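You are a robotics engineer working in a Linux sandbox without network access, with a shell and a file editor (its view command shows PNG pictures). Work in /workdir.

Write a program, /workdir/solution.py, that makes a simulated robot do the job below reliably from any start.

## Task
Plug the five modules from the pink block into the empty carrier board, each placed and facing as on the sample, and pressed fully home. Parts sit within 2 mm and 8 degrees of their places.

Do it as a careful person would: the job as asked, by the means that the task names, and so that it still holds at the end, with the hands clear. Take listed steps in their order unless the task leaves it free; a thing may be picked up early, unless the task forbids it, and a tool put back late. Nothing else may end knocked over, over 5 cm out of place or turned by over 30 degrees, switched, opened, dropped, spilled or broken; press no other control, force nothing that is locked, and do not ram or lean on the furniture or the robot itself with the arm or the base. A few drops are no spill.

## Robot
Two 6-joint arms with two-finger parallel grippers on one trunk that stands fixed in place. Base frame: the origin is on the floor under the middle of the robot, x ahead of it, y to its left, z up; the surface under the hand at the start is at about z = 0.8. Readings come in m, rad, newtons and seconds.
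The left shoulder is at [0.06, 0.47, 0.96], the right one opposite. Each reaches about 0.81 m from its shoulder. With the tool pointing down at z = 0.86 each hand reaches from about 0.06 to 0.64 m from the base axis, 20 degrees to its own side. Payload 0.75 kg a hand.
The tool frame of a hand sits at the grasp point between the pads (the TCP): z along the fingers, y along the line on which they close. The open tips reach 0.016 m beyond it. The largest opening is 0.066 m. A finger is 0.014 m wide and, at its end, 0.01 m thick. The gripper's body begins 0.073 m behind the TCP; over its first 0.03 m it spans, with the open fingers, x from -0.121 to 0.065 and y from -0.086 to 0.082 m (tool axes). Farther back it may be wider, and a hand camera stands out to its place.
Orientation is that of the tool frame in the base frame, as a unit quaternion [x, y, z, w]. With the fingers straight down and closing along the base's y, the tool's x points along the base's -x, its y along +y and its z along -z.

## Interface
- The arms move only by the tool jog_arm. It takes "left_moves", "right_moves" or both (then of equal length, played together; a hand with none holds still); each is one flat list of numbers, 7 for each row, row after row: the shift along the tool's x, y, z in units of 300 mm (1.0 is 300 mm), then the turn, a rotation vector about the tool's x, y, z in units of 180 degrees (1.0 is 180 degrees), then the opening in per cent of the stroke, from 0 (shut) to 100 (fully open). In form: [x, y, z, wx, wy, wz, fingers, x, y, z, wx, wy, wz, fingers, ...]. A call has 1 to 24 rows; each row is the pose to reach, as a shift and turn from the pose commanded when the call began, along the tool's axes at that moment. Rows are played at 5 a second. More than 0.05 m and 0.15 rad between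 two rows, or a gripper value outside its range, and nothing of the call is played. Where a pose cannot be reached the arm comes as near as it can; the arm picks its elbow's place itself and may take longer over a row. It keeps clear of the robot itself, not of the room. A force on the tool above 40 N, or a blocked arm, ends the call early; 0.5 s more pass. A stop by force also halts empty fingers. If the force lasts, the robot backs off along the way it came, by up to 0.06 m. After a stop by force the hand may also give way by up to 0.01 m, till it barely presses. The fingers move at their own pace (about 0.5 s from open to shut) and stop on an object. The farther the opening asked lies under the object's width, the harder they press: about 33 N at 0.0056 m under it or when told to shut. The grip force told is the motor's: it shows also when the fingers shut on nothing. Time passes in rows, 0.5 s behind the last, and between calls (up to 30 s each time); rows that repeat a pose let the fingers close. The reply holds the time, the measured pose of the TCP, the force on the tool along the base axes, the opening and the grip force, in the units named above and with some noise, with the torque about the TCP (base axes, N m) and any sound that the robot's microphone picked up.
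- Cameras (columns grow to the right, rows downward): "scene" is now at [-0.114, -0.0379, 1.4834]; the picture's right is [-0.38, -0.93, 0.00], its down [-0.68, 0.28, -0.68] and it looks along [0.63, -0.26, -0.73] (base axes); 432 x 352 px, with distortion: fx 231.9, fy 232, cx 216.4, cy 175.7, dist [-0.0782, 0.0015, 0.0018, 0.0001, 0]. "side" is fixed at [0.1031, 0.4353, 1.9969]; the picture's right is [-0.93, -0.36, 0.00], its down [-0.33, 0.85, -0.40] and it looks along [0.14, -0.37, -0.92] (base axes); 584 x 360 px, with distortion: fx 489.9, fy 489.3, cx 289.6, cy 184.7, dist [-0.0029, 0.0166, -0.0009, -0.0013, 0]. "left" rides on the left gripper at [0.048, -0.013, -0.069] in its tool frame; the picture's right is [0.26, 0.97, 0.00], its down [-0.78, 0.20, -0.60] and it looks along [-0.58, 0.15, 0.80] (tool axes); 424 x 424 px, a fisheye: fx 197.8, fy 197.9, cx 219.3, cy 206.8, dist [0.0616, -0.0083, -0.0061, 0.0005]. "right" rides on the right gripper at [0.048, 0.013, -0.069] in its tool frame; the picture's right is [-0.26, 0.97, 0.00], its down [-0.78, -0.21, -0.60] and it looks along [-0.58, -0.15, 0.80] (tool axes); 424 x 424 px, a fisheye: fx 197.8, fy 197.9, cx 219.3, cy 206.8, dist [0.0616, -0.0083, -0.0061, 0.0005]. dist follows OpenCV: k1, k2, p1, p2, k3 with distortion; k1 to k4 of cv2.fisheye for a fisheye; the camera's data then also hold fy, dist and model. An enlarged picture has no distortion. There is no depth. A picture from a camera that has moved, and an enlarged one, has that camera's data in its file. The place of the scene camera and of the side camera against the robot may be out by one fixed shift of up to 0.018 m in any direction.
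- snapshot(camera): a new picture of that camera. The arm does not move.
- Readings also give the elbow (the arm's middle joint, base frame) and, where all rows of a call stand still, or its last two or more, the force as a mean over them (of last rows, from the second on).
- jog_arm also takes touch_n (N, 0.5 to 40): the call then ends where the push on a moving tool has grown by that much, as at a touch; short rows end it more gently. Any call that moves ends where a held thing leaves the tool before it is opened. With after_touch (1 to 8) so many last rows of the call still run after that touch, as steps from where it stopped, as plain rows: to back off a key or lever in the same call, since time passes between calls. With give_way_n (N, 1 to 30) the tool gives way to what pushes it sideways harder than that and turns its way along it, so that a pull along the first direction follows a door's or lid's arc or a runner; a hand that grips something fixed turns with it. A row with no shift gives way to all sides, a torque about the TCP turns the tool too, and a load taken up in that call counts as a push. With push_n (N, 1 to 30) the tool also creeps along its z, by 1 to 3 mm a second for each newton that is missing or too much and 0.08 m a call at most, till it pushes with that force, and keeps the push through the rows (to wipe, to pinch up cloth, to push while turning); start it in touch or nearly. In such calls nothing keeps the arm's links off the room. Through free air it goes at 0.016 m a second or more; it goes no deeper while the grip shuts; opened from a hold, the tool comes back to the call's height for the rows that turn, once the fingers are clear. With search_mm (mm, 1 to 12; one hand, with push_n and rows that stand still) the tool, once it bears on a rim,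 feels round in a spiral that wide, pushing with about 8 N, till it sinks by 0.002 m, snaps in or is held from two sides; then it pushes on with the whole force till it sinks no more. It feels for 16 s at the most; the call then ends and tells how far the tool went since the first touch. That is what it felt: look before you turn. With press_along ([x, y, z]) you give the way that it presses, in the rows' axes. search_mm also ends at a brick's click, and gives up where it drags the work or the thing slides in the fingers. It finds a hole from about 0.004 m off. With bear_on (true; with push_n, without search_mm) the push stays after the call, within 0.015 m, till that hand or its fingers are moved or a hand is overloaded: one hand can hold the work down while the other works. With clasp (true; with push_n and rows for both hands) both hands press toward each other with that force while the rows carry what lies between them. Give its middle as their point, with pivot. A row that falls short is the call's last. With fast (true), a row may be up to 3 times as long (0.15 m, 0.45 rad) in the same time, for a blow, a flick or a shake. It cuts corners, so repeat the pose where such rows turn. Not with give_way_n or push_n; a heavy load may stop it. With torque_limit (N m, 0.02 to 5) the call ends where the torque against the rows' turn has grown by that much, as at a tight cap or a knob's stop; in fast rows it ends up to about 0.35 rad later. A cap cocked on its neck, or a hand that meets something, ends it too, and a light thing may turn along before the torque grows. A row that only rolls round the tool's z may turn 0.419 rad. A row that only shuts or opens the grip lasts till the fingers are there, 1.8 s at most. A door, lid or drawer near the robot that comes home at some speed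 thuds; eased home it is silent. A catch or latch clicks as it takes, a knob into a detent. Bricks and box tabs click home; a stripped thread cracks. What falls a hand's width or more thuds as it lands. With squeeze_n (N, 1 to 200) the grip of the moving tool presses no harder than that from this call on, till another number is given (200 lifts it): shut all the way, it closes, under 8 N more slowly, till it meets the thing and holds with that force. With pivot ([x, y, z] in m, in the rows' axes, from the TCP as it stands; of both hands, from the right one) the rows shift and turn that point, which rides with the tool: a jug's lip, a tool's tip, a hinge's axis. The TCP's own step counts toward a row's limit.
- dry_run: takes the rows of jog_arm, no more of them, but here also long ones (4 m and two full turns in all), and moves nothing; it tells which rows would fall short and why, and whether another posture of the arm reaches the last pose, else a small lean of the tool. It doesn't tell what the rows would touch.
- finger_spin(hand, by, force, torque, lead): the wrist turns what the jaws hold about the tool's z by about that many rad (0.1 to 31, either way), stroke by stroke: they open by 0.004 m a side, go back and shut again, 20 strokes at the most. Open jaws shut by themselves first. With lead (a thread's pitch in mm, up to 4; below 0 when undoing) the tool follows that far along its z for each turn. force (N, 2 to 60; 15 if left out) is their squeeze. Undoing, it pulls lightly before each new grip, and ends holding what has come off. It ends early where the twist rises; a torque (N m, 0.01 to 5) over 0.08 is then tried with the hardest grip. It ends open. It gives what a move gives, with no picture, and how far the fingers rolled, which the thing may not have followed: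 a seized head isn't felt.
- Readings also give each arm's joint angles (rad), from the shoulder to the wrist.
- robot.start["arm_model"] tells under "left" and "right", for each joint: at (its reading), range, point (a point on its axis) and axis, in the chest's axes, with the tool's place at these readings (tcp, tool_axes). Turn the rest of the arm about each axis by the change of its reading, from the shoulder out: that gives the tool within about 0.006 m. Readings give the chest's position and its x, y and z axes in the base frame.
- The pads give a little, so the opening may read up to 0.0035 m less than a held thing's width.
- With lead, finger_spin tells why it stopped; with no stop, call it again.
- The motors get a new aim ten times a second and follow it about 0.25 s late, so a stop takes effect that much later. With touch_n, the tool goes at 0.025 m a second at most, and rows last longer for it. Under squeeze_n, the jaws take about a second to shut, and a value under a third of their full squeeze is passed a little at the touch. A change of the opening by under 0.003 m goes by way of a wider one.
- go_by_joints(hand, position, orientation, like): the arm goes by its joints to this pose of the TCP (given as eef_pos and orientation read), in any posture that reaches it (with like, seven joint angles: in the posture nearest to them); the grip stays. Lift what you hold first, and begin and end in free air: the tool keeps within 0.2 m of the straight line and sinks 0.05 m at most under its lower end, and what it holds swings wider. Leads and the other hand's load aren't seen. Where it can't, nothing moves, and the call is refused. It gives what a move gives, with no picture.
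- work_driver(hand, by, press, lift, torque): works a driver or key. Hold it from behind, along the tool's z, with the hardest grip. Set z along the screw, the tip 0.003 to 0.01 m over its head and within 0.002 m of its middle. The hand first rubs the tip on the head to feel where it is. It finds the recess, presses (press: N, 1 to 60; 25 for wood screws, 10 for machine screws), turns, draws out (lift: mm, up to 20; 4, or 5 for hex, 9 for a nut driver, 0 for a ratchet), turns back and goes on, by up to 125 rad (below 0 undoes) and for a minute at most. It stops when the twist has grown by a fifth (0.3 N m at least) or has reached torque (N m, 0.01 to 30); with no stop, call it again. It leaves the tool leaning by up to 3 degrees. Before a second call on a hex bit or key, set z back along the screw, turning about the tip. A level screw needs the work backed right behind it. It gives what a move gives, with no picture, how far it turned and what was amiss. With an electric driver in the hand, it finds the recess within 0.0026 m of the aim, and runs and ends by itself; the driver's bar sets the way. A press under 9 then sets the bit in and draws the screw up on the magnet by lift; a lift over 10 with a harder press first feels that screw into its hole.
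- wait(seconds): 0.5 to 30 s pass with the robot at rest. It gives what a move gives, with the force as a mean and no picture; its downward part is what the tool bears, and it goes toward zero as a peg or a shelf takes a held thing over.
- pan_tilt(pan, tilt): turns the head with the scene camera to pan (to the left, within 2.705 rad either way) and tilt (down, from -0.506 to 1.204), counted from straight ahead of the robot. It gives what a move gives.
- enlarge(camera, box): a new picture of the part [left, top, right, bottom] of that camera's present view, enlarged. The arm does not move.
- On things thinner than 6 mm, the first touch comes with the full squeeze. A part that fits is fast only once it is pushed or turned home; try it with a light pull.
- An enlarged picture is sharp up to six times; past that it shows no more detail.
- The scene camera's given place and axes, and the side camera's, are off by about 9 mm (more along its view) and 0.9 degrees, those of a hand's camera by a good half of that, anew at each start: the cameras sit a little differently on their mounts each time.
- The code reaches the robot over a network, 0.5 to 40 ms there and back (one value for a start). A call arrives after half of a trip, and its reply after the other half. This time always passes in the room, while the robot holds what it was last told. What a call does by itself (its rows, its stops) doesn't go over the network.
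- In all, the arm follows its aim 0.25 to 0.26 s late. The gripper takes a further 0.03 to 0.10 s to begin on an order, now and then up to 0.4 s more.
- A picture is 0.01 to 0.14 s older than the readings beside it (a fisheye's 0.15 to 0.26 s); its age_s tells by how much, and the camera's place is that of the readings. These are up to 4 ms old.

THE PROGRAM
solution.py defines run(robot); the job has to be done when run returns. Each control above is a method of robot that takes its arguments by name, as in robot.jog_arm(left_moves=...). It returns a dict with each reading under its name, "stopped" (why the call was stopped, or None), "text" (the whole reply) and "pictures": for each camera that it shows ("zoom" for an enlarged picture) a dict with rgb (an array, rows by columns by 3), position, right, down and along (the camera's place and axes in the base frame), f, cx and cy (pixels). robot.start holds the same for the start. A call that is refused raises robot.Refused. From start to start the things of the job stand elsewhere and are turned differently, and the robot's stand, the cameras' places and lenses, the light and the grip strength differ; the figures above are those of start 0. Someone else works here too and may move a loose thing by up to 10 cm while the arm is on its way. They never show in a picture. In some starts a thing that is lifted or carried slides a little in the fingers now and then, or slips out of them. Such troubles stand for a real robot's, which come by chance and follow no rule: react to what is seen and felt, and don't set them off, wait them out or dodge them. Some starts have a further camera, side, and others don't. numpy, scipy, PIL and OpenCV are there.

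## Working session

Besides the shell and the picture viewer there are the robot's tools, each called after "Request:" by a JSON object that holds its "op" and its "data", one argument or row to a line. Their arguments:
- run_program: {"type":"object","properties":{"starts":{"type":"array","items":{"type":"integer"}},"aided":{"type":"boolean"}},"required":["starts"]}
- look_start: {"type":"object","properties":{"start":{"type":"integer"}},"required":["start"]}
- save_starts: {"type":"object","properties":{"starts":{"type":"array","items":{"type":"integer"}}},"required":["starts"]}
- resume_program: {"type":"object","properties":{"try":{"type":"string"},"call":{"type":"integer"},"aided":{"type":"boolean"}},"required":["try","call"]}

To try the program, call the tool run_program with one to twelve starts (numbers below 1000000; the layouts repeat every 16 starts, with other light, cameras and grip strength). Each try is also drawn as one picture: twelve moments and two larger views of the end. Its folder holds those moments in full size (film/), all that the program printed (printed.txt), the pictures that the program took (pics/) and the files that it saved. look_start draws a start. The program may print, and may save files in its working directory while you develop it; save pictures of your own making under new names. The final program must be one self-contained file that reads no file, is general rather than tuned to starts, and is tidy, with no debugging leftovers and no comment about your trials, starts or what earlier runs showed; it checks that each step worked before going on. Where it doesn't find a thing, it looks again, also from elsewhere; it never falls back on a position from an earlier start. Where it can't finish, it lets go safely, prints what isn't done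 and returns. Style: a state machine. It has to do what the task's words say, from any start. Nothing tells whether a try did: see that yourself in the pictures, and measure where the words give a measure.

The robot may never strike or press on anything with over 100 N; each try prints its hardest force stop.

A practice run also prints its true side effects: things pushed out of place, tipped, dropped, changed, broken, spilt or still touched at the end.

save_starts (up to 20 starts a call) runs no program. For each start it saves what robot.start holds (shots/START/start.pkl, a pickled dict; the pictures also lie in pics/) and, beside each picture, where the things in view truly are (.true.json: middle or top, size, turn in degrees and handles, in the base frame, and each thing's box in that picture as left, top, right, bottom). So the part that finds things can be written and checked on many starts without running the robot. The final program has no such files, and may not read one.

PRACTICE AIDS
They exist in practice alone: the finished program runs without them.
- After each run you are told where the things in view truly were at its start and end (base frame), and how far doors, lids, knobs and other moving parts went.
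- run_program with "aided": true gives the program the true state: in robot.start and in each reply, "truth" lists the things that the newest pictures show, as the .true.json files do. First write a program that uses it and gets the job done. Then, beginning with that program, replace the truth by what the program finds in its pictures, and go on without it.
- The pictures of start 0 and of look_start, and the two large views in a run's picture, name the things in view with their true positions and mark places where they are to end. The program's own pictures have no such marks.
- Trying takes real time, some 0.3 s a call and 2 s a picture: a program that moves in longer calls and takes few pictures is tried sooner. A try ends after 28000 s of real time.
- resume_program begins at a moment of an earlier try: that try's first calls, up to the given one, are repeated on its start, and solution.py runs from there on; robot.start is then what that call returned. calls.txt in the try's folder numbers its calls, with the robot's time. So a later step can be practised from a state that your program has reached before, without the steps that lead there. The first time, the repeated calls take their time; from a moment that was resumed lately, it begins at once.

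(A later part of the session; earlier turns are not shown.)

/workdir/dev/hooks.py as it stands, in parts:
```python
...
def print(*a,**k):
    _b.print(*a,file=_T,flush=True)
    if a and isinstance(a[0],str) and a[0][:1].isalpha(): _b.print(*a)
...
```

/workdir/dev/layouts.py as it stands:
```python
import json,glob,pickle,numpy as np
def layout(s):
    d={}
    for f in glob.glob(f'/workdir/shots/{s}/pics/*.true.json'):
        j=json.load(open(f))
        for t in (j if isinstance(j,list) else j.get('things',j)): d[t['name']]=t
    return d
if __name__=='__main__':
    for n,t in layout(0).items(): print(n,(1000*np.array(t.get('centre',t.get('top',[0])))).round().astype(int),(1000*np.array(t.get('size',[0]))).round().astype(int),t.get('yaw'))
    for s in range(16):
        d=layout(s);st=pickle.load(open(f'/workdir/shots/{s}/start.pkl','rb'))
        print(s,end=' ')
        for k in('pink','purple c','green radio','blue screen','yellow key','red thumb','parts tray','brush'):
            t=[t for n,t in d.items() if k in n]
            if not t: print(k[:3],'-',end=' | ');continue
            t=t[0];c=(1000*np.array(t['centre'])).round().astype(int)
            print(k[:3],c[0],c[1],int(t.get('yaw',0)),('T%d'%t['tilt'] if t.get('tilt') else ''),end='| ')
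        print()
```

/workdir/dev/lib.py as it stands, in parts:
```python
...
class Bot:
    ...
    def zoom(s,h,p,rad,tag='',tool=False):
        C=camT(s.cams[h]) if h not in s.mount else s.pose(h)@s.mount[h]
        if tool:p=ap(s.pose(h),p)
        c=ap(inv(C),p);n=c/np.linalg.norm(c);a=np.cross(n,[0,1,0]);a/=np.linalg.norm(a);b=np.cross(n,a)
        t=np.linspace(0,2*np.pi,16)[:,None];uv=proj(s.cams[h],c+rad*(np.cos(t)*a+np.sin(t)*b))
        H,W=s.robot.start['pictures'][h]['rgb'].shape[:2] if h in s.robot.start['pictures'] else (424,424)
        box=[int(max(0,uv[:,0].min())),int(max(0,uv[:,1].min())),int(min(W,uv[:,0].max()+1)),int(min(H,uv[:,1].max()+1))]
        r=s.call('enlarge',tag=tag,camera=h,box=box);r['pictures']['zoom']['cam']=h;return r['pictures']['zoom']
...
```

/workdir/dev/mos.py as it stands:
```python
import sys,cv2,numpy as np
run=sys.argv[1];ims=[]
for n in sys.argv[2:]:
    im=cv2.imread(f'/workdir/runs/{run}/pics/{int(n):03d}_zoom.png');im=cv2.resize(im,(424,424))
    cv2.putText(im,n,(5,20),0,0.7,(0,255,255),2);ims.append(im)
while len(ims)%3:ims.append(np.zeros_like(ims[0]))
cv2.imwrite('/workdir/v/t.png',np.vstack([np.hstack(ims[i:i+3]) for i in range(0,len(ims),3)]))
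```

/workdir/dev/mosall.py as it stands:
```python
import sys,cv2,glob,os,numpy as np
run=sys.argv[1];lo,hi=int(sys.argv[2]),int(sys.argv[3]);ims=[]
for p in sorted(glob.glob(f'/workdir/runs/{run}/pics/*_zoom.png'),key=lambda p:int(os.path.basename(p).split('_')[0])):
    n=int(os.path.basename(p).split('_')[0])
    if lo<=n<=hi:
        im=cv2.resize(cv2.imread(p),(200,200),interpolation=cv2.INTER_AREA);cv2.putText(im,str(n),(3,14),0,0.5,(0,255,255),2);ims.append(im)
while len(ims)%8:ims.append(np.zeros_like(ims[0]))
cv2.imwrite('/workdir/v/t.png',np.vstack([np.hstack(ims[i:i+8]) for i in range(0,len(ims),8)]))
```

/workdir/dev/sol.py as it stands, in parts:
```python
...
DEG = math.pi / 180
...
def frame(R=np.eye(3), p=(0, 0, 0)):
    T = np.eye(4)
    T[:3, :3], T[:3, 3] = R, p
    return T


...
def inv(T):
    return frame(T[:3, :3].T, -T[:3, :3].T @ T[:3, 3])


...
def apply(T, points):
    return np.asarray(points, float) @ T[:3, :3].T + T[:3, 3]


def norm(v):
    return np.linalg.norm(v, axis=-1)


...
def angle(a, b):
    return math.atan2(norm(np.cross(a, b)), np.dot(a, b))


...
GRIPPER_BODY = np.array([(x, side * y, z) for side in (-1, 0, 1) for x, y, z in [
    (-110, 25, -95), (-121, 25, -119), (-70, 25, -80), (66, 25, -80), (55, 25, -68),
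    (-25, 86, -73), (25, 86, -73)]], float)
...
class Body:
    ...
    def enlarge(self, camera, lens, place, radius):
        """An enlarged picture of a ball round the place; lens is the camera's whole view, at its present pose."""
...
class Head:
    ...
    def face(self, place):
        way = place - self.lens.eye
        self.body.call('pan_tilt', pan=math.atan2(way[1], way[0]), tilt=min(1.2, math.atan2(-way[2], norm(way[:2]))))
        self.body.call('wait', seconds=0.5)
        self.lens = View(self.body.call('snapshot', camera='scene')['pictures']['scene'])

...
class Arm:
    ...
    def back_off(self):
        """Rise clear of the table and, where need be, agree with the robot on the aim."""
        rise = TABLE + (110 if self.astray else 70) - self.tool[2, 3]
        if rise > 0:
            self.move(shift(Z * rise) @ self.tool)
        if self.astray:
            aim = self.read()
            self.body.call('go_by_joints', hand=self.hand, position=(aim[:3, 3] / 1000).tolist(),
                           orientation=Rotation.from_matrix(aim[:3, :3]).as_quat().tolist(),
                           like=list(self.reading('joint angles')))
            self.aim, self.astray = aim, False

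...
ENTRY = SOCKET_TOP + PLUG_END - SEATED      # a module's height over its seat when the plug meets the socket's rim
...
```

View /workdir/v/t1.png

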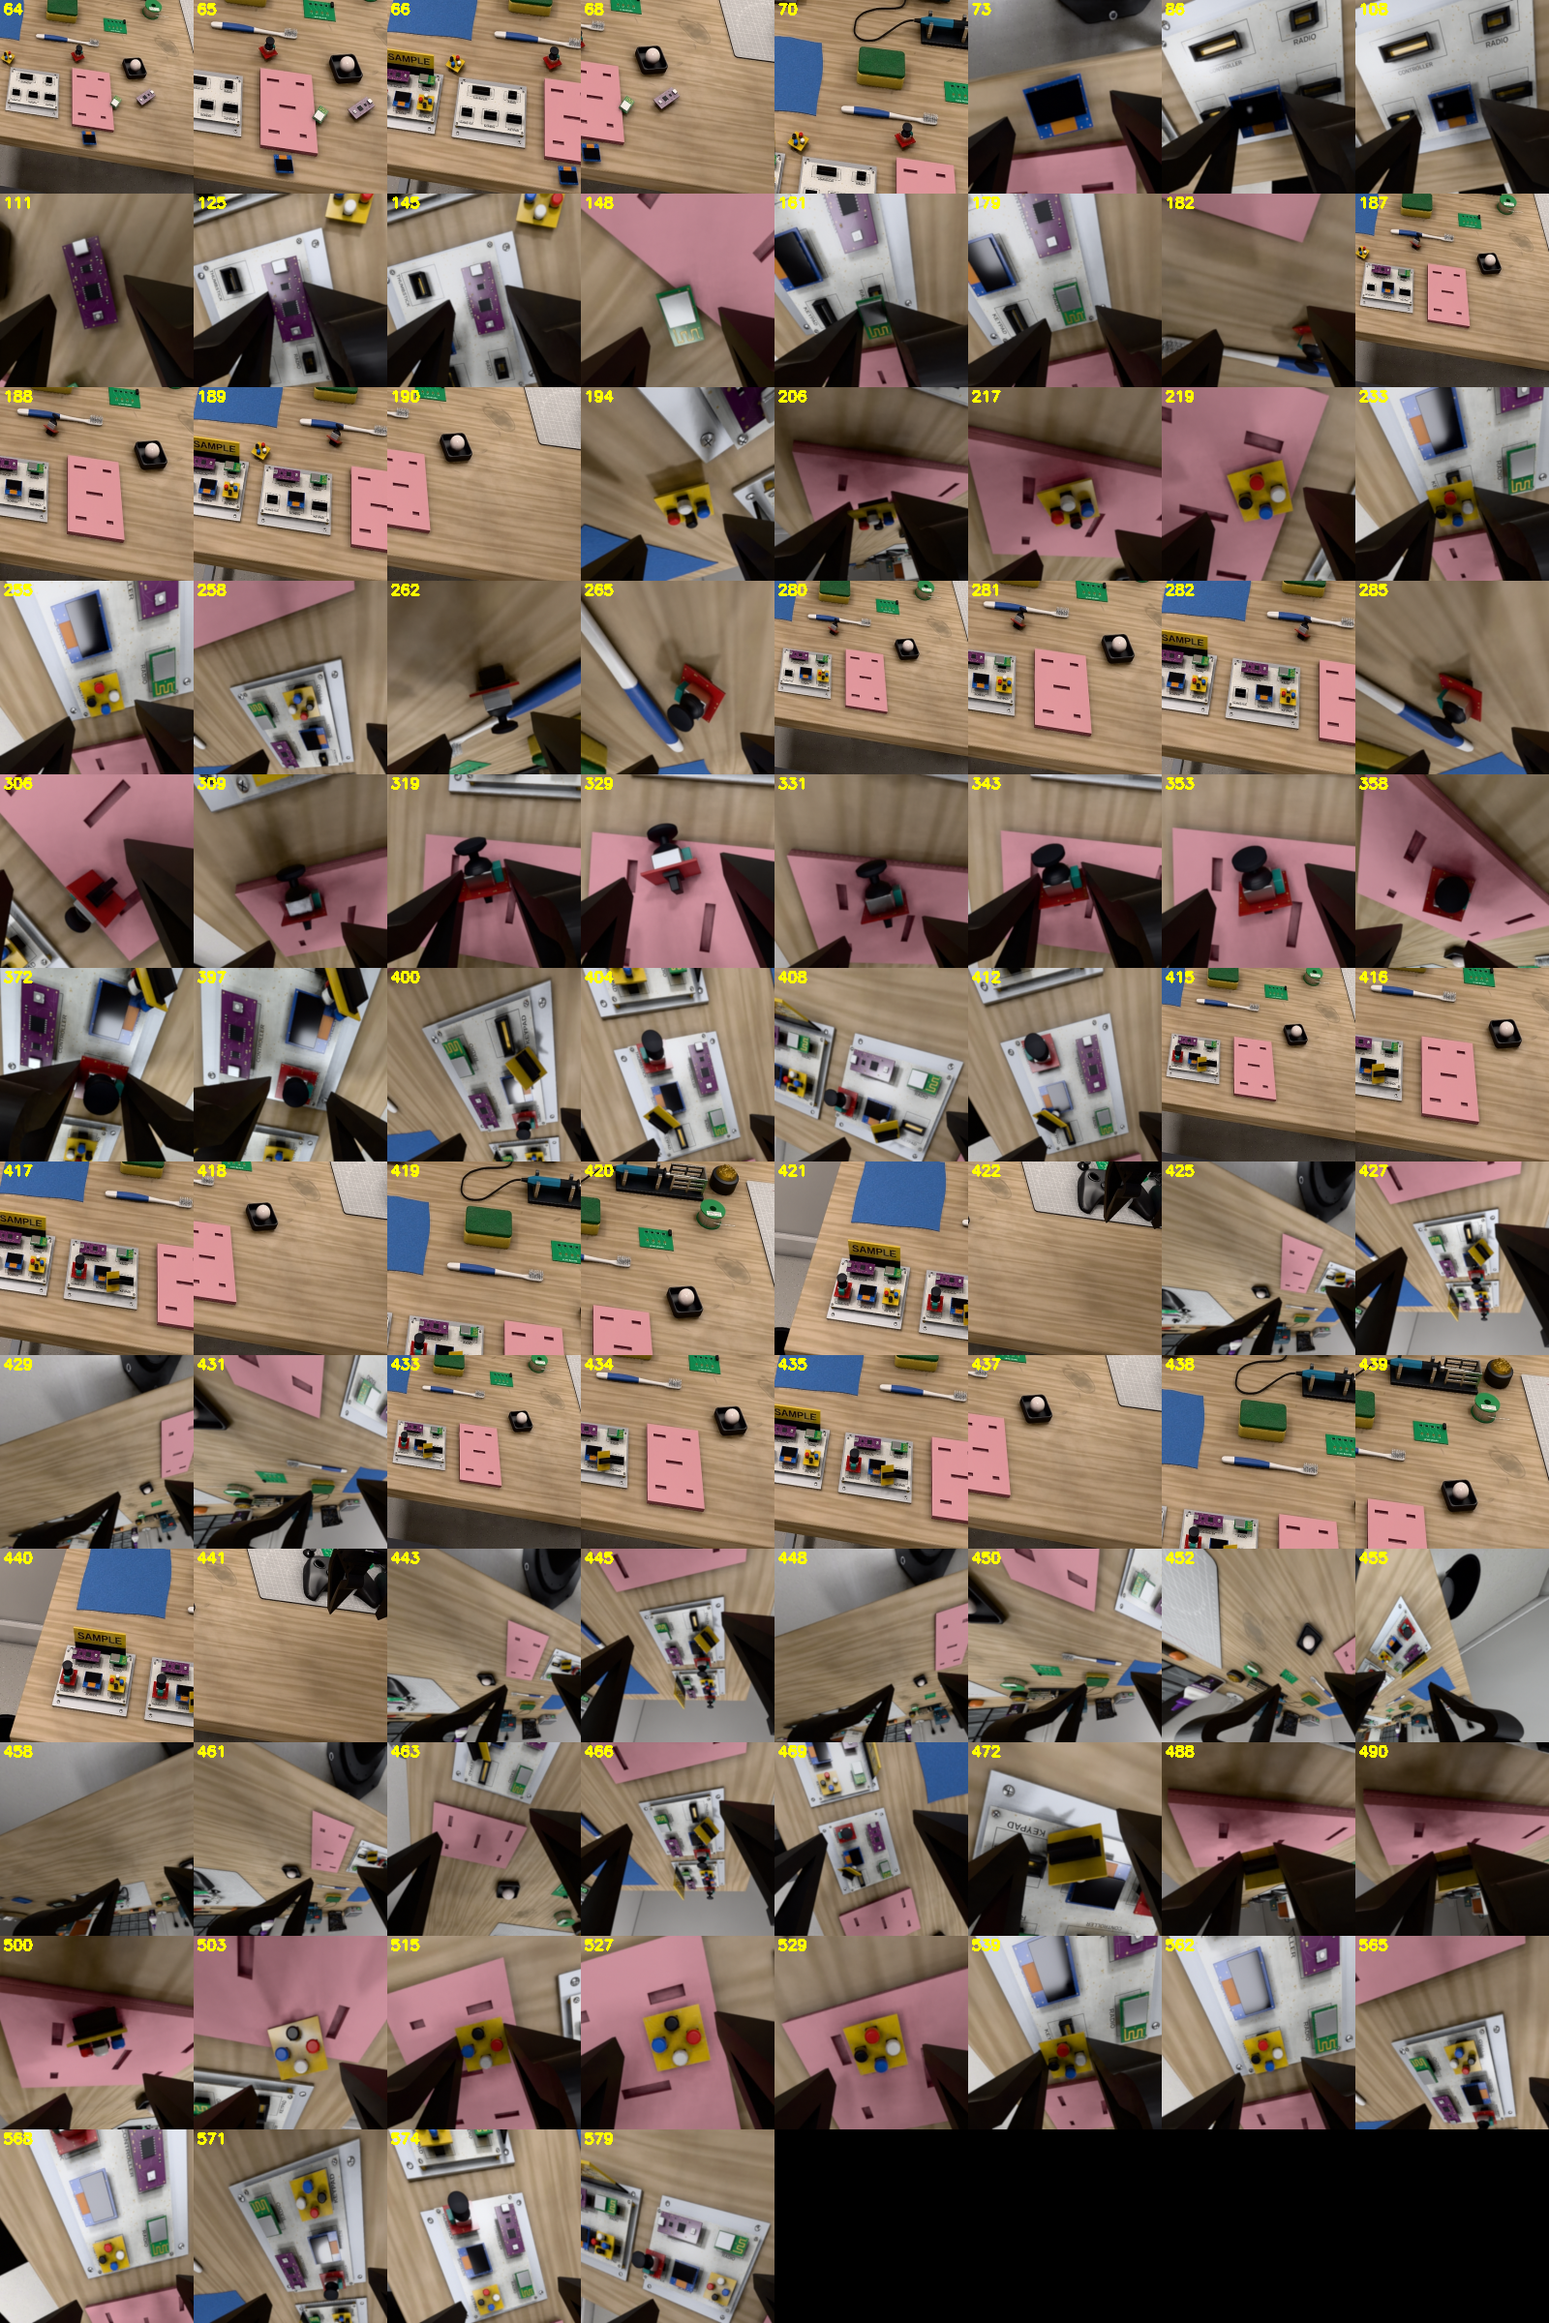

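```bash
cd /workdir && python3 dev/mos.py 024_start65638 306 309 353 358 372 400 && cp v/t.png v/t1.png; ls runs/024_start65638/film; python3 - <<'EOF'
import json,numpy as np
for n in (285,306,309,319,329,331,343,353,358,372,397):
    d=json.load(open(f'/workdir/runs/024_start65638/pics/{n}_zoom.json'))
    print(n,{k:(np.round(v,3).tolist() if isinstance(v,list) else v) for k,v in d.items() if k in('position','along','t','time','camera','right')})
EOF
awk '$1>=255 && $1<=345{printf "%s:%s:%s ", $1,$2,$4}' runs/024_start65638/calls.txt | sed 's/jog_arm/j/g; s/go_by_joints/G/g; s/enlarge/E/g; s/snapshot/S/g; s/wait/w/g; s/pan_tilt/P/g'
```

```text
00_0s.png
01_32s.png
02_55s.png
03_96s.png
04_157s.png
05_213s.png
06_299s.png
07_376s.png
08_528s.png
09_731s.png
10_822s.png
11_927s.png
285 {'position': [0.515, -0.156, 0.888], 'right': [-0.855, 0.504, 0.122], 'along': [0.439, 0.829, -0.347]}
306 {'position': [0.389, -0.153, 0.962], 'right': [-0.642, -0.71, -0.288], 'along': [0.114, 0.283, -0.952]}
309 {'position': [0.402, -0.045, 0.896], 'right': [0.97, -0.174, 0.169], 'along': [-0.104, -0.927, -0.361]}
319 {'position': [0.414, -0.137, 0.92], 'right': [0.982, 0.134, -0.134], 'along': [-0.108, -0.188, -0.976]}
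329 {'position': [0.414, -0.135, 0.949], 'right': [0.984, 0.134, -0.121], 'along': [-0.095, -0.186, -0.978]}
331 {'position': [0.389, -0.065, 0.914], 'right': [0.988, 0.126, 0.088], 'along': [0.154, -0.822, -0.549]}
343 {'position': [0.398, -0.12, 0.922], 'right': [0.989, 0.125, -0.076], 'along': [-0.024, -0.37, -0.929]}
353 {'position': [0.406, -0.119, 0.952], 'right': [0.99, 0.118, -0.082], 'along': [-0.036, -0.353, -0.935]}
358 {'position': [0.353, -0.076, 0.884], 'right': [0.866, 0.474, -0.16], 'along': [0.45, -0.878, -0.162]}
372 {'position': [0.414, -0.005, 0.928], 'right': [-0.975, -0.221, 0.013], 'along': [-0.108, 0.426, -0.898]}
397 {'position': [0.41, -0.001, 0.94], 'right': [-0.975, -0.222, 0.007], 'along': [-0.106, 0.436, -0.894]}
255:408.2:j 256:408.9:j 257:409.6:j 258:410.9:j 259:415.5:j 260:416.2:j 261:416.9:j 262:417.7:j 263:418.4:j 264:419.2:j 265:419.9:j 266:420.6:j 267:421.9:j 268:423.2:j 269:423.2:E 270:431.8:j 271:436.1:j 272:436.1:E 273:441.4:j 274:442.3:j 275:443.0:j 276:443.7:j 277:444.4:j 278:445.2:j 279:446.5:j 280:450.2:j 281:450.2:E 282:451.2:j 283:451.9:j 284:452.6:j 285:453.3:j 286:454.0:j 287:454.8:j 288:455.5:j 289:456.8:j 290:458.1:j 291:458.1:E 292:464.9:j 293:464.9:E 294:471.0:j 295:471.7:j 296:472.4:j 297:473.1:j 298:473.8:j 299:474.5:j 300:475.2:j 301:476.0:j 302:477.3:j 303:480.2:j 304:480.2:E 305:481.2:j 306:481.9:j 307:482.6:j 308:483.3:j 309:484.1:j 310:484.8:j 311:485.5:j 312:487.6:j 313:488.9:j 314:488.9:E 315:495.6:j 316:501.0:j 317:502.7:j 318:502.7:E 319:505.0:j 320:505.7:j 321:506.4:j 322:507.1:j 323:507.8:j 324:508.6:j 325:509.4:j 326:510.1:j 327:511.0:j 328:511.7:j 329:513.0:j 330:518.4:j 331:520.5:j 332:520.5:E 333:521.5:j 334:522.2:j 335:522.9:j 336:523.6:j 337:524.3:j 338:525.0:j 339:525.8:j 340:526.5:j 341:527.2:j 342:527.9:j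 343:528.6:j 344:529.4:j 345:530.1:j 
```

View /workdir/v/t1.png

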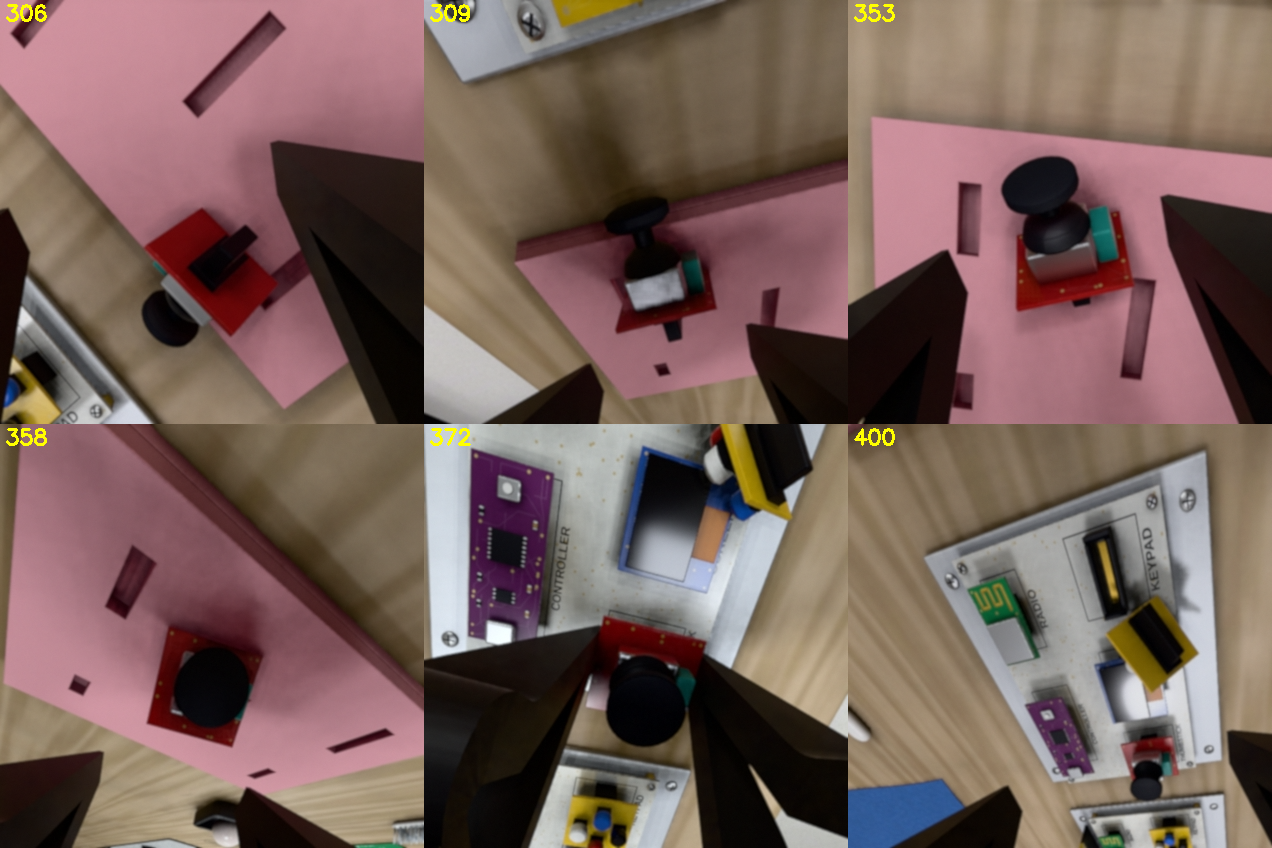

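```bash
cd /workdir && cp solution.py dev/solution_024.py && cat > solution.py <<'EOF'
import numpy as np
def run(robot):
    s = robot.start
    for h in ('left', 'right'):
        print(h, s[h + '_eef_pos'], s[h + '_orientation'], s[h + '_force'], s[h + '_finger_gap'])
    r = robot.snapshot(camera='scene')
    p = r['pictures']['scene']
    d = np.array([0.40, -0.07, 0.84]) - np.array(p['position'])
    u = p['cx'] + p['f'] * (d @ p['right']) / (d @ p['along'])
    v = p['cy'] + p['f'] * (d @ p['down']) / (d @ p['along'])
    robot.enlarge(camera='scene', box=[int(u - 40), int(v - 40), int(u + 40), int(v + 40)])
EOF
```

```text
(no output)
```

Request:
{"op": "resume_program", "data": {
  "try": "024_start65638",
  "call": 329,
  "aided": true
}}

```text
start 65638: the program ran to its end; ended at 513 s after 2 calls; force stops 0; side effects: proto thumbstick is still touched; picture: runs/025_start65638/film.png
truly, at the start (base frame, m): purple controller module middle [0.448, -0.308, 0.808], turned 129.0 degrees; green radio module middle [0.422, -0.228, 0.808], turned -34.0 degrees; red thumbstick module middle [0.545, -0.13, 0.819], turned 31.0 degrees; blue screen module middle [0.321, -0.154, 0.807], turned 96.0 degrees; yellow keypad module middle [0.509, 0.07, 0.81], turned 155.0 degrees; pink antistatic block middle [0.428, -0.166, 0.804], turned -90.0 degrees; flux brush middle [0.6, -0.1, 0.808], turned -90.0 degrees; white trackball middle [0.531, -0.289, 0.818], turned -77.0 degrees; bench cloth middle [0.673, 0.138, 0.801]; black parts tray middle [0.531, -0.289, 0.808], turned -77.0 degrees; sponge middle [0.7, -0.08, 0.816]
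truly, at the end (base frame, m): purple controller module middle [0.453, 0.012, 0.82], turned -90.0 degrees; green radio module middle [0.453, -0.05, 0.82], turned -89.0 degrees; red thumbstick module middle [0.398, -0.14, 0.825], turned 109.0 degrees; blue screen module middle [0.405, -0.01, 0.82], turned -90.0 degrees; yellow keypad module middle [0.405, -0.053, 0.827], turned -91.0 degrees; pink antistatic block middle [0.422, -0.168, 0.804], turned -90.0 degrees; white trackball middle [0.531, -0.289, 0.818], turned -77.0 degrees; black parts tray middle [0.531, -0.289, 0.808], turned -77.0 degrees; flux brush middle [0.605, -0.098, 0.808], turned -90.0 degrees; small green lead board middle [0.68, -0.25, 0.804], turned -90.0 degrees; sponge middle [0.7, -0.08, 0.816]; bench cloth middle [0.673, 0.138, 0.801]; direction pad middle [0.637, -0.637, 0.827], turned to 0.0 degrees (shut 0.0, open 5.0); solder reel middle [0.747, -0.38, 0.813], turned -90.0 degrees; gamepad front shell middle [0.636, -0.656, 0.814], turned -90.0 degrees; soldering iron middle [0.83, -0.25, 0.828], turned -90.0 degrees
truly, parts that move: direction pad turns from 0 (shut) to 5 (open) degrees: 0 at the start, 0 to 0 on the way, 0 at the end
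left [0.3921, -0.15, 0.8281] [0.546, 0.745, -0.21, 0.321] [2.5, -5.6, 2.5] 0.0288
right [0.3417, -0.4465, 1.044] [-0.004, 1.0, -0.024, 0.006] [4.6, 0.7, -0.3] 0.04
```

```bash
cd /workdir && ls runs/025_start65638/pics runs/025_start65638/film; python3 - <<'EOF'
import cv2,glob,numpy as np
z=sorted(glob.glob('/workdir/runs/025_start65638/pics/*zoom.png'))[-1]
f=sorted(glob.glob('/workdir/runs/025_start65638/film/*.png'))[-1]
a=cv2.resize(cv2.imread(z),(640,640));b=cv2.imread(f);b=cv2.resize(b,(int(640*b.shape[1]/b.shape[0]),640))
cv2.imwrite('/workdir/v/t1.png',np.hstack([a,b]))
EOF
```

```text
runs/025_start65638/film:
00_0s.png
01_26s.png
02_50s.png
03_68s.png
04_96s.png
05_141s.png
06_187s.png
07_239s.png
08_298s.png
09_350s.png
10_442s.png
11_513s.png

runs/025_start65638/pics:
371_scene.json
371_scene.png
372_zoom.json
372_zoom.png
```

View /workdir/v/t1.png

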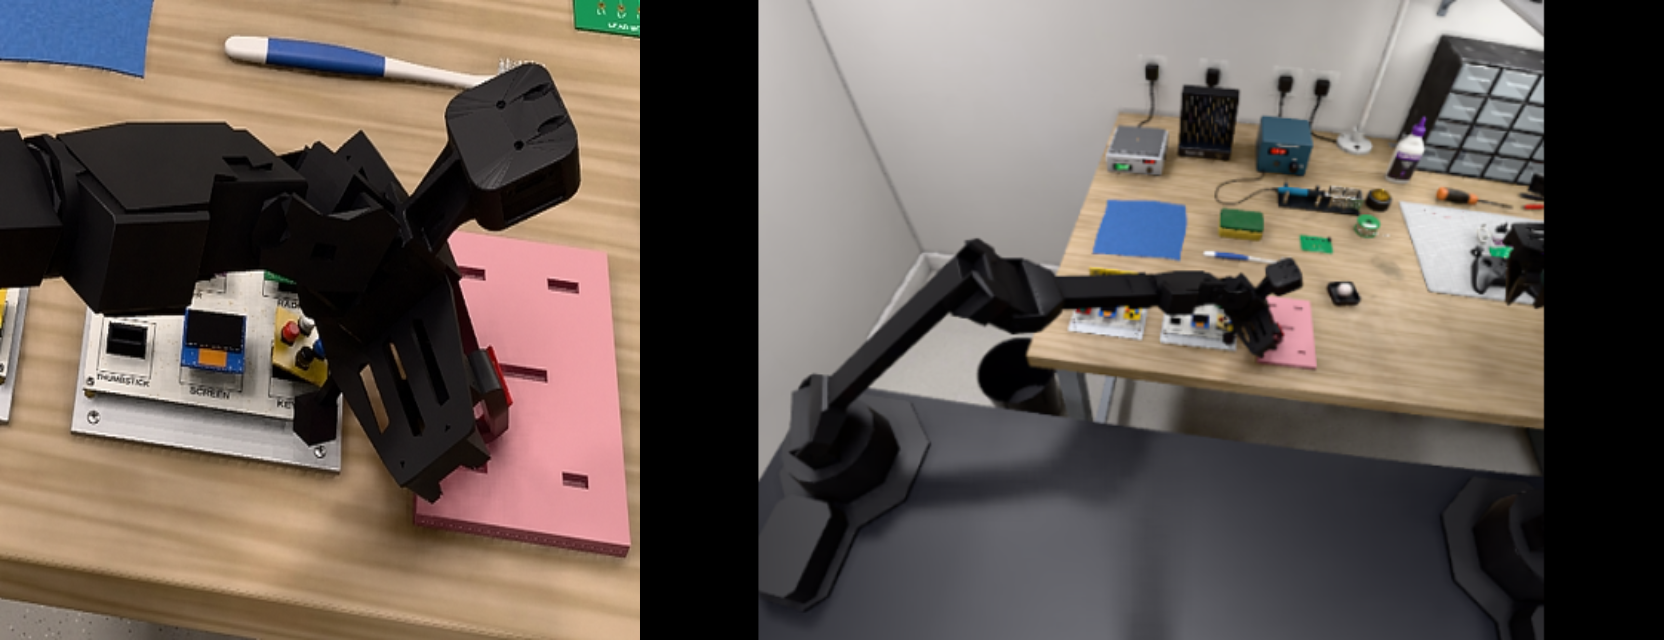

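```bash
cd /workdir/dev && python3 - <<'EOF'
from dbg import *
T=frame(Rotation.from_quat([0.546,0.745,-0.21,0.321]).as_matrix(),(392.1,-150,828.1))
print('lean',angle(T[:3,2],-Z)/DEG);print(T)
print(np.c_[GRIPPER_BODY,apply(T,GRIPPER_BODY)].round())
print('cam',apply(T,(48,-13,-69)))
for n,p in dict(k1=(390,-70,825),k2=(420,-70,825),k3=(390,-40,825),k4=(420,-40,825),top=(405,-55,833),b1=(397,-55,833),b2=(405,-63,833),thumb=(398,-140,825)).items(): print(n,apply(inv(T),p))
EOF
cat > /workdir/solution.py <<'EOF'
import numpy as np
from scipy.spatial.transform import Rotation
def run(robot):
    s = robot.start
    target = np.array([0.385, -0.075, 0.845])
    def zoom(p, camera, half):
        d = target - np.array(p['position'])
        x, y, z = d @ p['right'], d @ p['down'], d @ p['along']
        r = np.hypot(x, y)
        k = np.arctan2(r, z) / r if camera == 'right' else 1 / z
        u, v = p['cx'] + p['f'] * k * x, p['cy'] + p['f'] * k * y
        robot.enlarge(camera=camera, box=[int(u - half), int(v - half), int(u + half), int(v + half)])
    for eye in ([0.58, -0.13, 0.90], [0.23, -0.16, 0.90]):
        eye = np.array(eye)
        flat = (target - eye) * (1, 1, 0); flat /= np.linalg.norm(flat)
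        x = -flat; z = np.array([0, 0, -1.0]); R = np.c_[x, np.cross(z, x), z]
        for dz in (0.15, 0.0):
            robot.go_by_joints(hand='right', position=(eye + (0, -0.02, dz) - 0.02 * flat).tolist(), orientation=Rotation.from_matrix(R).as_quat().tolist())
        robot.wait(seconds=0.6)
        zoom(robot.snapshot(camera='right')['pictures']['right'], 'right', 55)
        robot.go_by_joints(hand='right', position=(eye + (0, -0.25, 0.15)).tolist(), orientation=Rotation.from_matrix(R).as_quat().tolist())
        break
EOF
```

```text
lean 45.10571089785402
[[  -0.2     0.95    0.25  392.1 ]
 [   0.68    0.32   -0.66 -150.  ]
 [  -0.71    0.04   -0.71  828.1 ]
 [   0.      0.      0.      1.  ]]
[[-110.  -25.  -95.  367. -170.  972.]
 [-121.  -25. -119.  363. -161.  997.]
 [ -70.  -25.  -80.  362. -152.  933.]
 [  66.  -25.  -80.  335.  -60.  837.]
 [  55.  -25.  -68.  341.  -75.  836.]
 [ -25.  -86.  -73.  297. -146.  894.]
 [  25.  -86.  -73.  287. -112.  859.]
 [-110.    0.  -95.  390. -162.  973.]
 [-121.    0. -119.  386. -153.  998.]
 [ -70.    0.  -80.  386. -144.  934.]
 [  66.    0.  -80.  359.  -52.  838.]
 [  55.    0.  -68.  364.  -68.  837.]
 [ -25.    0.  -73.  379. -119.  897.]
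 [  25.    0.  -73.  369.  -85.  862.]
 [-110.   25.  -95.  414. -154.  974.]
 [-121.   25. -119.  410. -145.  999.]
 [ -70.   25.  -80.  410. -137.  935.]
 [  66.   25.  -80.  383.  -44.  839.]
 [  55.   25.  -68.  388.  -60.  838.]
 [ -25.   86.  -73.  460.  -91.  901.]
 [  25.   86.  -73.  451.  -57.  865.]]
cam [353.1  -75.77 842.36]
k1 [ 56.89  23.15 -51.39]
k2 [ 50.95  51.6  -43.93]
k3 [ 77.25  32.63 -71.29]
k4 [ 71.31  61.07 -63.82]
top [ 58.44  42.41 -63.26]
b1 [ 60.02  34.83 -65.25]
b2 [ 53.01  39.89 -57.95]
thumb [ 7.81  8.63 -2.98]
```

Request:
{"op": "resume_program", "data": {
  "try": "024_start65638",
  "call": 329,
  "aided": true
}}

```text
start 65638: the program crashed; ended at 513 s after 1 calls; force stops 0; side effects: proto thumbstick is still touched; picture: runs/026_start65638/film.png
truly, at the start (base frame, m): purple controller module middle [0.448, -0.308, 0.808], turned 129.0 degrees; green radio module middle [0.422, -0.228, 0.808], turned -34.0 degrees; red thumbstick module middle [0.545, -0.13, 0.819], turned 31.0 degrees; blue screen module middle [0.321, -0.154, 0.807], turned 96.0 degrees; yellow keypad module middle [0.509, 0.07, 0.81], turned 155.0 degrees; pink antistatic block middle [0.428, -0.166, 0.804], turned -90.0 degrees; flux brush middle [0.6, -0.1, 0.808], turned -90.0 degrees; white trackball middle [0.531, -0.289, 0.818], turned -77.0 degrees; bench cloth middle [0.673, 0.138, 0.801]; black parts tray middle [0.531, -0.289, 0.808], turned -77.0 degrees; sponge middle [0.7, -0.08, 0.816]
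truly, at the end (base frame, m): purple controller module middle [0.453, 0.012, 0.82], turned -90.0 degrees; green radio module middle [0.453, -0.05, 0.82], turned -89.0 degrees; red thumbstick module middle [0.398, -0.14, 0.825], turned 109.0 degrees; blue screen module middle [0.405, -0.01, 0.82], turned -90.0 degrees; yellow keypad module middle [0.405, -0.053, 0.827], turned -91.0 degrees; pink antistatic block middle [0.422, -0.168, 0.804], turned -90.0 degrees; white trackball middle [0.531, -0.289, 0.818], turned -77.0 degrees; black parts tray middle [0.531, -0.289, 0.808], turned -77.0 degrees; flux brush middle [0.605, -0.098, 0.808], turned -90.0 degrees; small green lead board middle [0.68, -0.25, 0.804], turned -90.0 degrees; sponge middle [0.7, -0.08, 0.816]; bench cloth middle [0.673, 0.138, 0.801]; direction pad middle [0.637, -0.637, 0.827], turned to 0.0 degrees (shut 0.0, open 5.0); solder reel middle [0.747, -0.38, 0.813], turned -90.0 degrees; gamepad front shell middle [0.636, -0.656, 0.814], turned -90.0 degrees; soldering iron middle [0.83, -0.25, 0.828], turned -90.0 degrees
truly, parts that move: direction pad turns from 0 (shut) to 5 (open) degrees: 0 at the start, 0 to 0 on the way, 0 at the end
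Traceback (most recent call last):
  File "solution.py", line 18, in run
    robot.go_by_joints(hand='right', position=(eye + (0, -0.02, dz) - 0.02 * flat).tolist(), orientation=Rotation.from_matrix(R).as_quat().tolist())
    ~~~~~~~~~~~~~~~~~~^^^^^^^^^^^^^^^^^^^^^^^^^^^^^^^^^^^^^^^^^^^^^^^^^^^^^^^^^^^^^^^^^^^^^^^^^^^^^^^^^^^^^^^^^^^^^^^^^^^^^^^^^^^^^^^^^^^^^^^^^^^^^^
Refused: it found no way there; nothing moved
```

```bash
cd /workdir && cp dev/solution_024.py solution.py && python3 dev/mosall.py 024_start42820 70 900 && python3 -c "
import cv2;im=cv2.imread('/workdir/v/t.png');cv2.imwrite('/workdir/v/t1.png',cv2.resize(im,None,fx=.8,fy=.8,interpolation=cv2.INTER_AREA))"; cat dev/tp.py
```

```text
from dbg import *
from layouts import layout
import sys
def bench_of(s):
    d=layout(s);b=Bench();c=1000*np.array(d['pink antistatic block']['centre']);R=turn(-Z*np.pi/2)
    if s==13:c[0]=428
    if s==15:c[:2]=378,-16
    b.carrier=frame(R,(c[0]-6,c[1]+146,812));b.sample=shift((0,170,0))@b.carrier
    t=d['pink antistatic block'];b.block=frame(turn(Z*t['yaw']*DEG),(*1000*np.array(t['centre'][:2]),809))
    for m in MODULES:
        t=[t for n,t in d.items() if m.name in n and 'module' in n][0];b.facing[m]=0
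        R=turn(Z*t['yaw']*DEG)@turn(X*t.get('tilt',0)*DEG);z=1000*t['foot_top_z'][0]+m.shape.height(R)
        b.loose[m]=frame(R,np.array([*1000*np.array(t['centre'][:2]),z])-R@m.shape.middle)
    return b
def describe(mv,b):
    G=mv.grasp['pose'];P=b.loose[mv.module];Q=b.seat(mv.module) if mv.rest is None else b.block@mv.rest
    ax=('Y' if abs(G[1,1])>.5 else 'X')+('rough' if not mv.grasp['exact'] else 'plug' if mv.grasp['width'] not in mv.module.size else '');f=lambda T:'%d/%.2f'%(angle(T[:3,2],-Z)/DEG*np.sign(T[2,0]+1e-6),mv.arm.joints_for(T)[2])
    return '%s %s%s c%.1f g%.1f %s>%s %s'%(mv.module.colour[:3],mv.arm.hand[0].upper(),ax,mv.cost,mv.grasp['cost'],f(P@G),f(Q@G),'' if mv.rest is None else 'REST%d'%(angle(mv.rest[:3,2],Z)/DEG))
if __name__=='__main__':
  for s in (map(int,sys.argv[1:]) if sys.argv[1:] else range(16)):
    class R:start=pickle.load(open(f'/workdir/shots/{s}/start.pkl','rb'))
    body=Body(R);arms=[Arm(body,h) for h in('left','right')];b=bench_of(s);out=[];t0=time.time()
    job=Job(R);job.bench=b
    for k in range(14):
        if not b.loose:break
        if job.plan() is not State.APPROACH:out.append('STUCK');break
        mv=job.move;out.append(describe(mv,b))
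        if mv.rest is None: del b.loose[mv.module];b.mounted[mv.module]=mv.module.seat()
        else:
            P=b.block@mv.rest
            if 10<angle(P[:3,2],Z)/DEG<20:P=frame(turn(Z*heading(P)),(*P[:2,3],821))
            b.loose[mv.module]=P
    print(s,'%.0fs'%(time.time()-t0),' | '.join(out),flush=True)
```

View /workdir/v/t1.png

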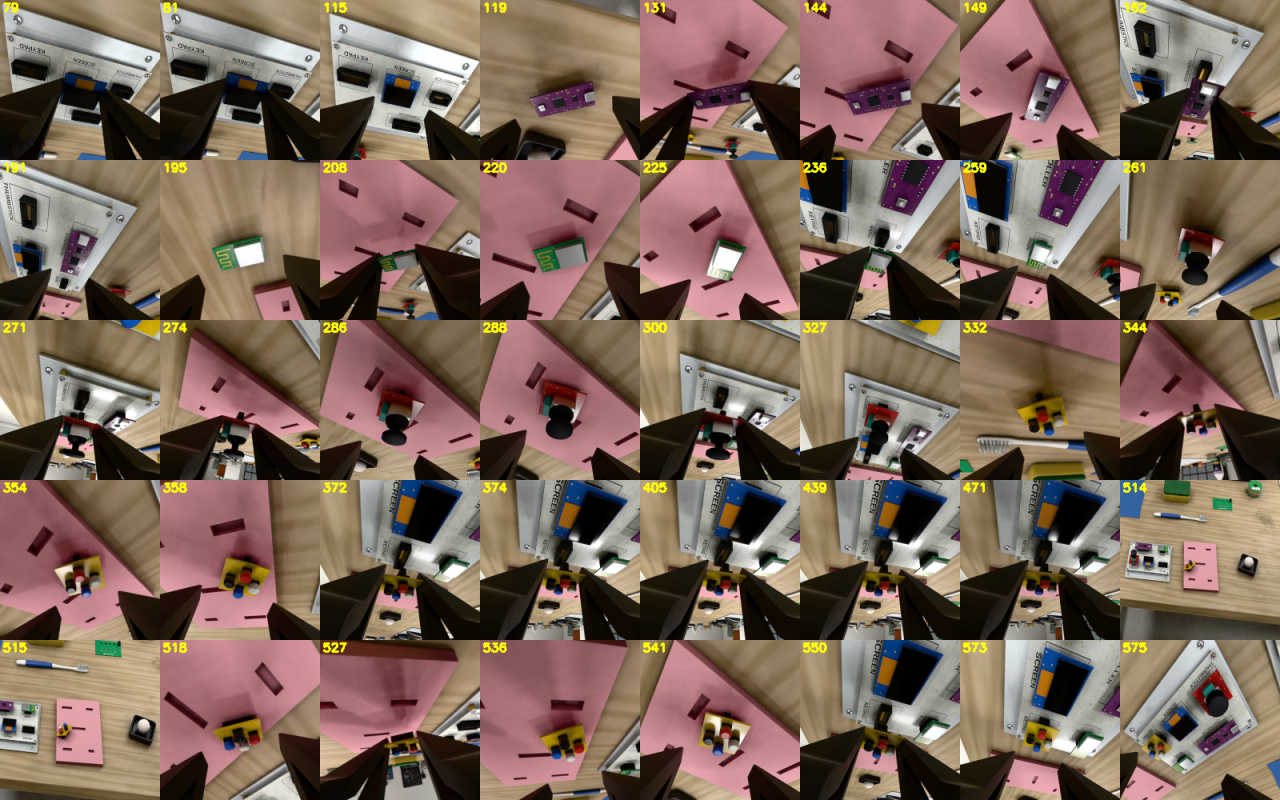

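```bash
cd /workdir/dev && python3 - <<'EOF'
from dbg import *
import json
def cam(run,n):
    d=json.load(open(f'/workdir/runs/{run}/pics/{n:03d}_zoom.json'));return d
for n in (372,374,405,439,471,550):
    d=cam('024_start42820',n);print(n,np.round(1000*np.array(d['position'])),'axis',np.round(d['along'],2))
print('thumbstick knob at (455,135) top 851; screen (455,90) top 827; hover is',ENTRY+12,'mm over the seat')
EOF
python3 tp.py > /tmp/tp_before.txt; cut -c1-330 /tmp/tp_before.txt
```

```text
372 [444. 124. 897.] axis [ 0.19 -0.87 -0.45]
374 [436. 132. 887.] axis [ 0.28 -0.88 -0.38]
405 [436. 133. 888.] axis [ 0.28 -0.88 -0.37]
439 [437. 132. 888.] axis [ 0.27 -0.89 -0.36]
471 [437. 132. 885.] axis [ 0.27 -0.89 -0.36]
550 [443. 124. 899.] axis [ 0.19 -0.87 -0.46]
thumbstick knob at (455,135) top 851; screen (455,90) top 827; hover is 19.8 mm over the seat
0 8s blu LY c3.0 g1.5 0/0.96>0/1.24  | yel RY c1.7 g0.0 18/0.82>18/1.00  | pur RY c5.7 g0.0 0/1.76>0/1.03 REST0 | pur LY c0.7 g0.0 -12/0.88>-12/1.34  | gre RY c5.9 g0.0 24/1.48>24/0.89  | red RY c5.7 g0.0 29/1.28>29/0.67 
plan: the keypad module is out of reach
1 3s blu LY c3.0 g1.5 0/1.58>0/1.76  | pur LY c0.0 g0.0 0/0.87>0/1.69  | red LY c0.7 g0.0 -12/0.90>-12/1.77  | gre LX c1.0 g1.0 0/1.15>0/1.49  | STUCK
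2 29s blu LY c6.7 g2.2 12/1.07>12/1.29  | gre LX c1.0 g1.0 0/1.41>0/1.10  | yel RY c2.9 g0.0 24/1.64>24/0.82  | pur RY c6.2 g0.0 12/0.74>11/0.94 REST0 | pur LY c0.0 g0.0 0/0.87>0/1.36  | red RY c5.2 g0.0 6/1.36>6/0.87 REST0 | red LY c0.0 g0.0 0/0.88>0/1.60 
3 3s blu RY c1.4 g0.0 6/0.76>6/1.05  | yel RY c0.0 g0.0 0/1.92>0/1.17  | pur RY c0.7 g0.0 11/0.90>12/0.85  | gre RX c1.0 g1.0 0/0.99>0/0.95  | red RY c0.5 g0.0 6/2.06>6/0.77 
4 21s blu LX c6.7 g2.5 -6/0.68>-6/0.92  | pur RX c9.8 g1.0 -12/1.70>-12/0.90 REST0 | pur LY c3.1 g0.0 -24/0.78>-24/1.04  | gre RX c12.0 g1.0 -12/0.74>-12/0.90 REST0 | gre LY c4.8 g0.0 -24/0.78>-24/0.77  | red LY c12.3 g2.0 -36/0.51>-36/1.46  | yel RY c17.1 g0.0 -29/0.55>-29/0.66 REST0 | yel LY c3.5 g0.0 24/0.72>24/1.02 
5 14s blu LY c0.0 g0.0 0/0.86>0/1.39  | yel LY c0.0 g0.0 0/1.36>0/1.18  | red LY c0.0 g0.0 0/0.91>0/1.57  | pur RY c3.8 g0.0 24/1.67>24/0.70  | gre RY c6.9 g0.0 -12/0.82>-12/1.34 REST0 | gre LX c1.2 g1.0 -6/0.89>-6/0.97 
6 20s blu RX c3.8 g2.0 -6/1.56>-6/0.80  | pur RY c2.4 g0.0 18/1.65>18/0.71  | gre RY c5.1 g1.5 0/1.51>0/0.68  | red RY c7.4 g0.0 -12/0.85>-12/1.11 REST0 | red RY c1.6 g0.0 18/1.52>18/0.84  | yel LY c17.3 g1.2 -24/1.04>-39/0.66 REST14 | yel RY c0.0 g0.0 0/1.29>0/0.97 
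7 14s blu RY c0.7 g0.0 12/1.78>12/0.89  | yel RY c0.0 g0.0 0/1.91>0/0.90  | pur LY c1.8 g1.0 6/0.77>6/0.77  | red RY c2.2 g0.0 -18/1.05>-18/0.73  | gre LY c9.6 g0.0 -24/0.89>-24/0.88 REST0 | gre RX c1.7 g1.0 -6/1.17>-6/0.75 
8 31s blu LY c0.0 g0.0 0/1.02>0/1.05  | gre RY c6.4 g0.0 29/2.02>29/0.74  | pur RY c7.8 g0.0 -12/0.76>-12/0.85 REST0 | pur LY c1.8 g0.0 -18/0.79>-18/1.21  | yel LY c9.0 g0.0 -17/0.75>-18/0.79 REST0 | yel RY c1.9 g0.0 18/0.87>18/0.77  | red RY c6.7 g0.0 0/1.50>0/0.81 REST0 | red LY c1.6 g0.0 -18/0.85>-18/0.96 
9 39s blu RY c10.0 g1.5 0/1.28>1/0.77 REST1 | blu LY c1.7 g0.0 -18/0.82>-18/1.33  | gre RY c6.4 g0.0 29/1.12>29/0.74  | yel LX c12.0 g1.0 -24/0.84>-24/0.80 REST0 | yel LY c3.0 g0.0 -18/0.66>-18/1.15  | pur RY c18.7 g0.5 -36/0.47>-36/0.88 REST0 | pur LY c1.8 g0.0 -18/0.79>-18/1.21  | red RX c22.6 g1.0 -29/1.24>31/1.08 REST40 | re
10 16s blu LY c0.9 g0.0 12/0.79>12/1.27  | pur LY c0.0 g0.0 0/0.84>0/1.36  | gre LX c2.5 g1.0 0/1.25>0/1.11  | yel RY c2.9 g0.0 24/0.99>24/0.82  | red RY c6.5 g0.0 12/0.71>12/1.00 REST0 | red LY c0.0 g0.0 0/0.87>0/1.60 
11 7s blu LY c1.1 g0.0 -11/0.75>-12/1.37  | gre LX c1.1 g1.0 0/1.38>0/0.82  | pur LY c3.8 g0.0 24/0.76>24/0.71  | yel LY c5.4 g0.0 -29/0.68>-29/1.43  | red LX c17.1 g4.0 -36/0.46>-36/1.85 
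12 4s blu LY c0.0 g0.0 0/1.33>0/1.76  | yel LY c0.0 g0.0 0/1.22>0/1.61  | gre LY c1.9 g0.0 0/1.71>0/1.49  | pur LX c3.1 g1.0 -18/0.73>-18/1.89  | red LX c6.5 g3.5 0/1.31>0/1.90 
13 14s blu LX c5.6 g2.5 -6/0.83>-6/1.35  | pur LY c0.0 g0.0 0/0.92>0/1.15  | gre LX c1.0 g1.0 0/1.09>0/0.86  | yel RY c5.1 g0.0 30/1.44>29/0.72  | red RY c16.1 g0.5 -36/0.54>-36/0.92 REST0 | red LY c0.7 g0.0 -12/0.90>-12/1.56 
14 22s red LX c5.6 g2.5 -18/0.86>-18/1.48  | gre LX c1.8 g1.0 -12/1.05>-12/0.81  | blu RY c11.8 g0.0 -29/0.72>-30/0.84 REST1 | blu LY c1.7 g0.0 -18/0.81>-18/1.33  | yel LY c4.9 g0.0 -29/0.73>-29/1.32  | pur RY c6.7 g0.0 0/1.33>0/0.81 REST0 | pur LY c1.6 g0.0 -18/0.85>-18/1.21 
15 26s blu RX c7.0 g1.0 11/1.02>13/1.14 REST1 | blu LY c0.2 g0.0 -6/0.88>-6/1.36  | gre LX c1.2 g1.0 -6/1.49>-6/1.19  | red LY c1.2 g1.0 -6/0.83>-6/1.67  | pur RY c5.2 g0.0 0/1.69>0/0.86 REST0 | pur LY c0.2 g0.0 -6/0.88>-6/1.43  | yel LX c38.0 g6.5 26/1.36>-12/0.94 REST0 | yel LY c0.0 g0.0 0/0.89>0/1.26 
```

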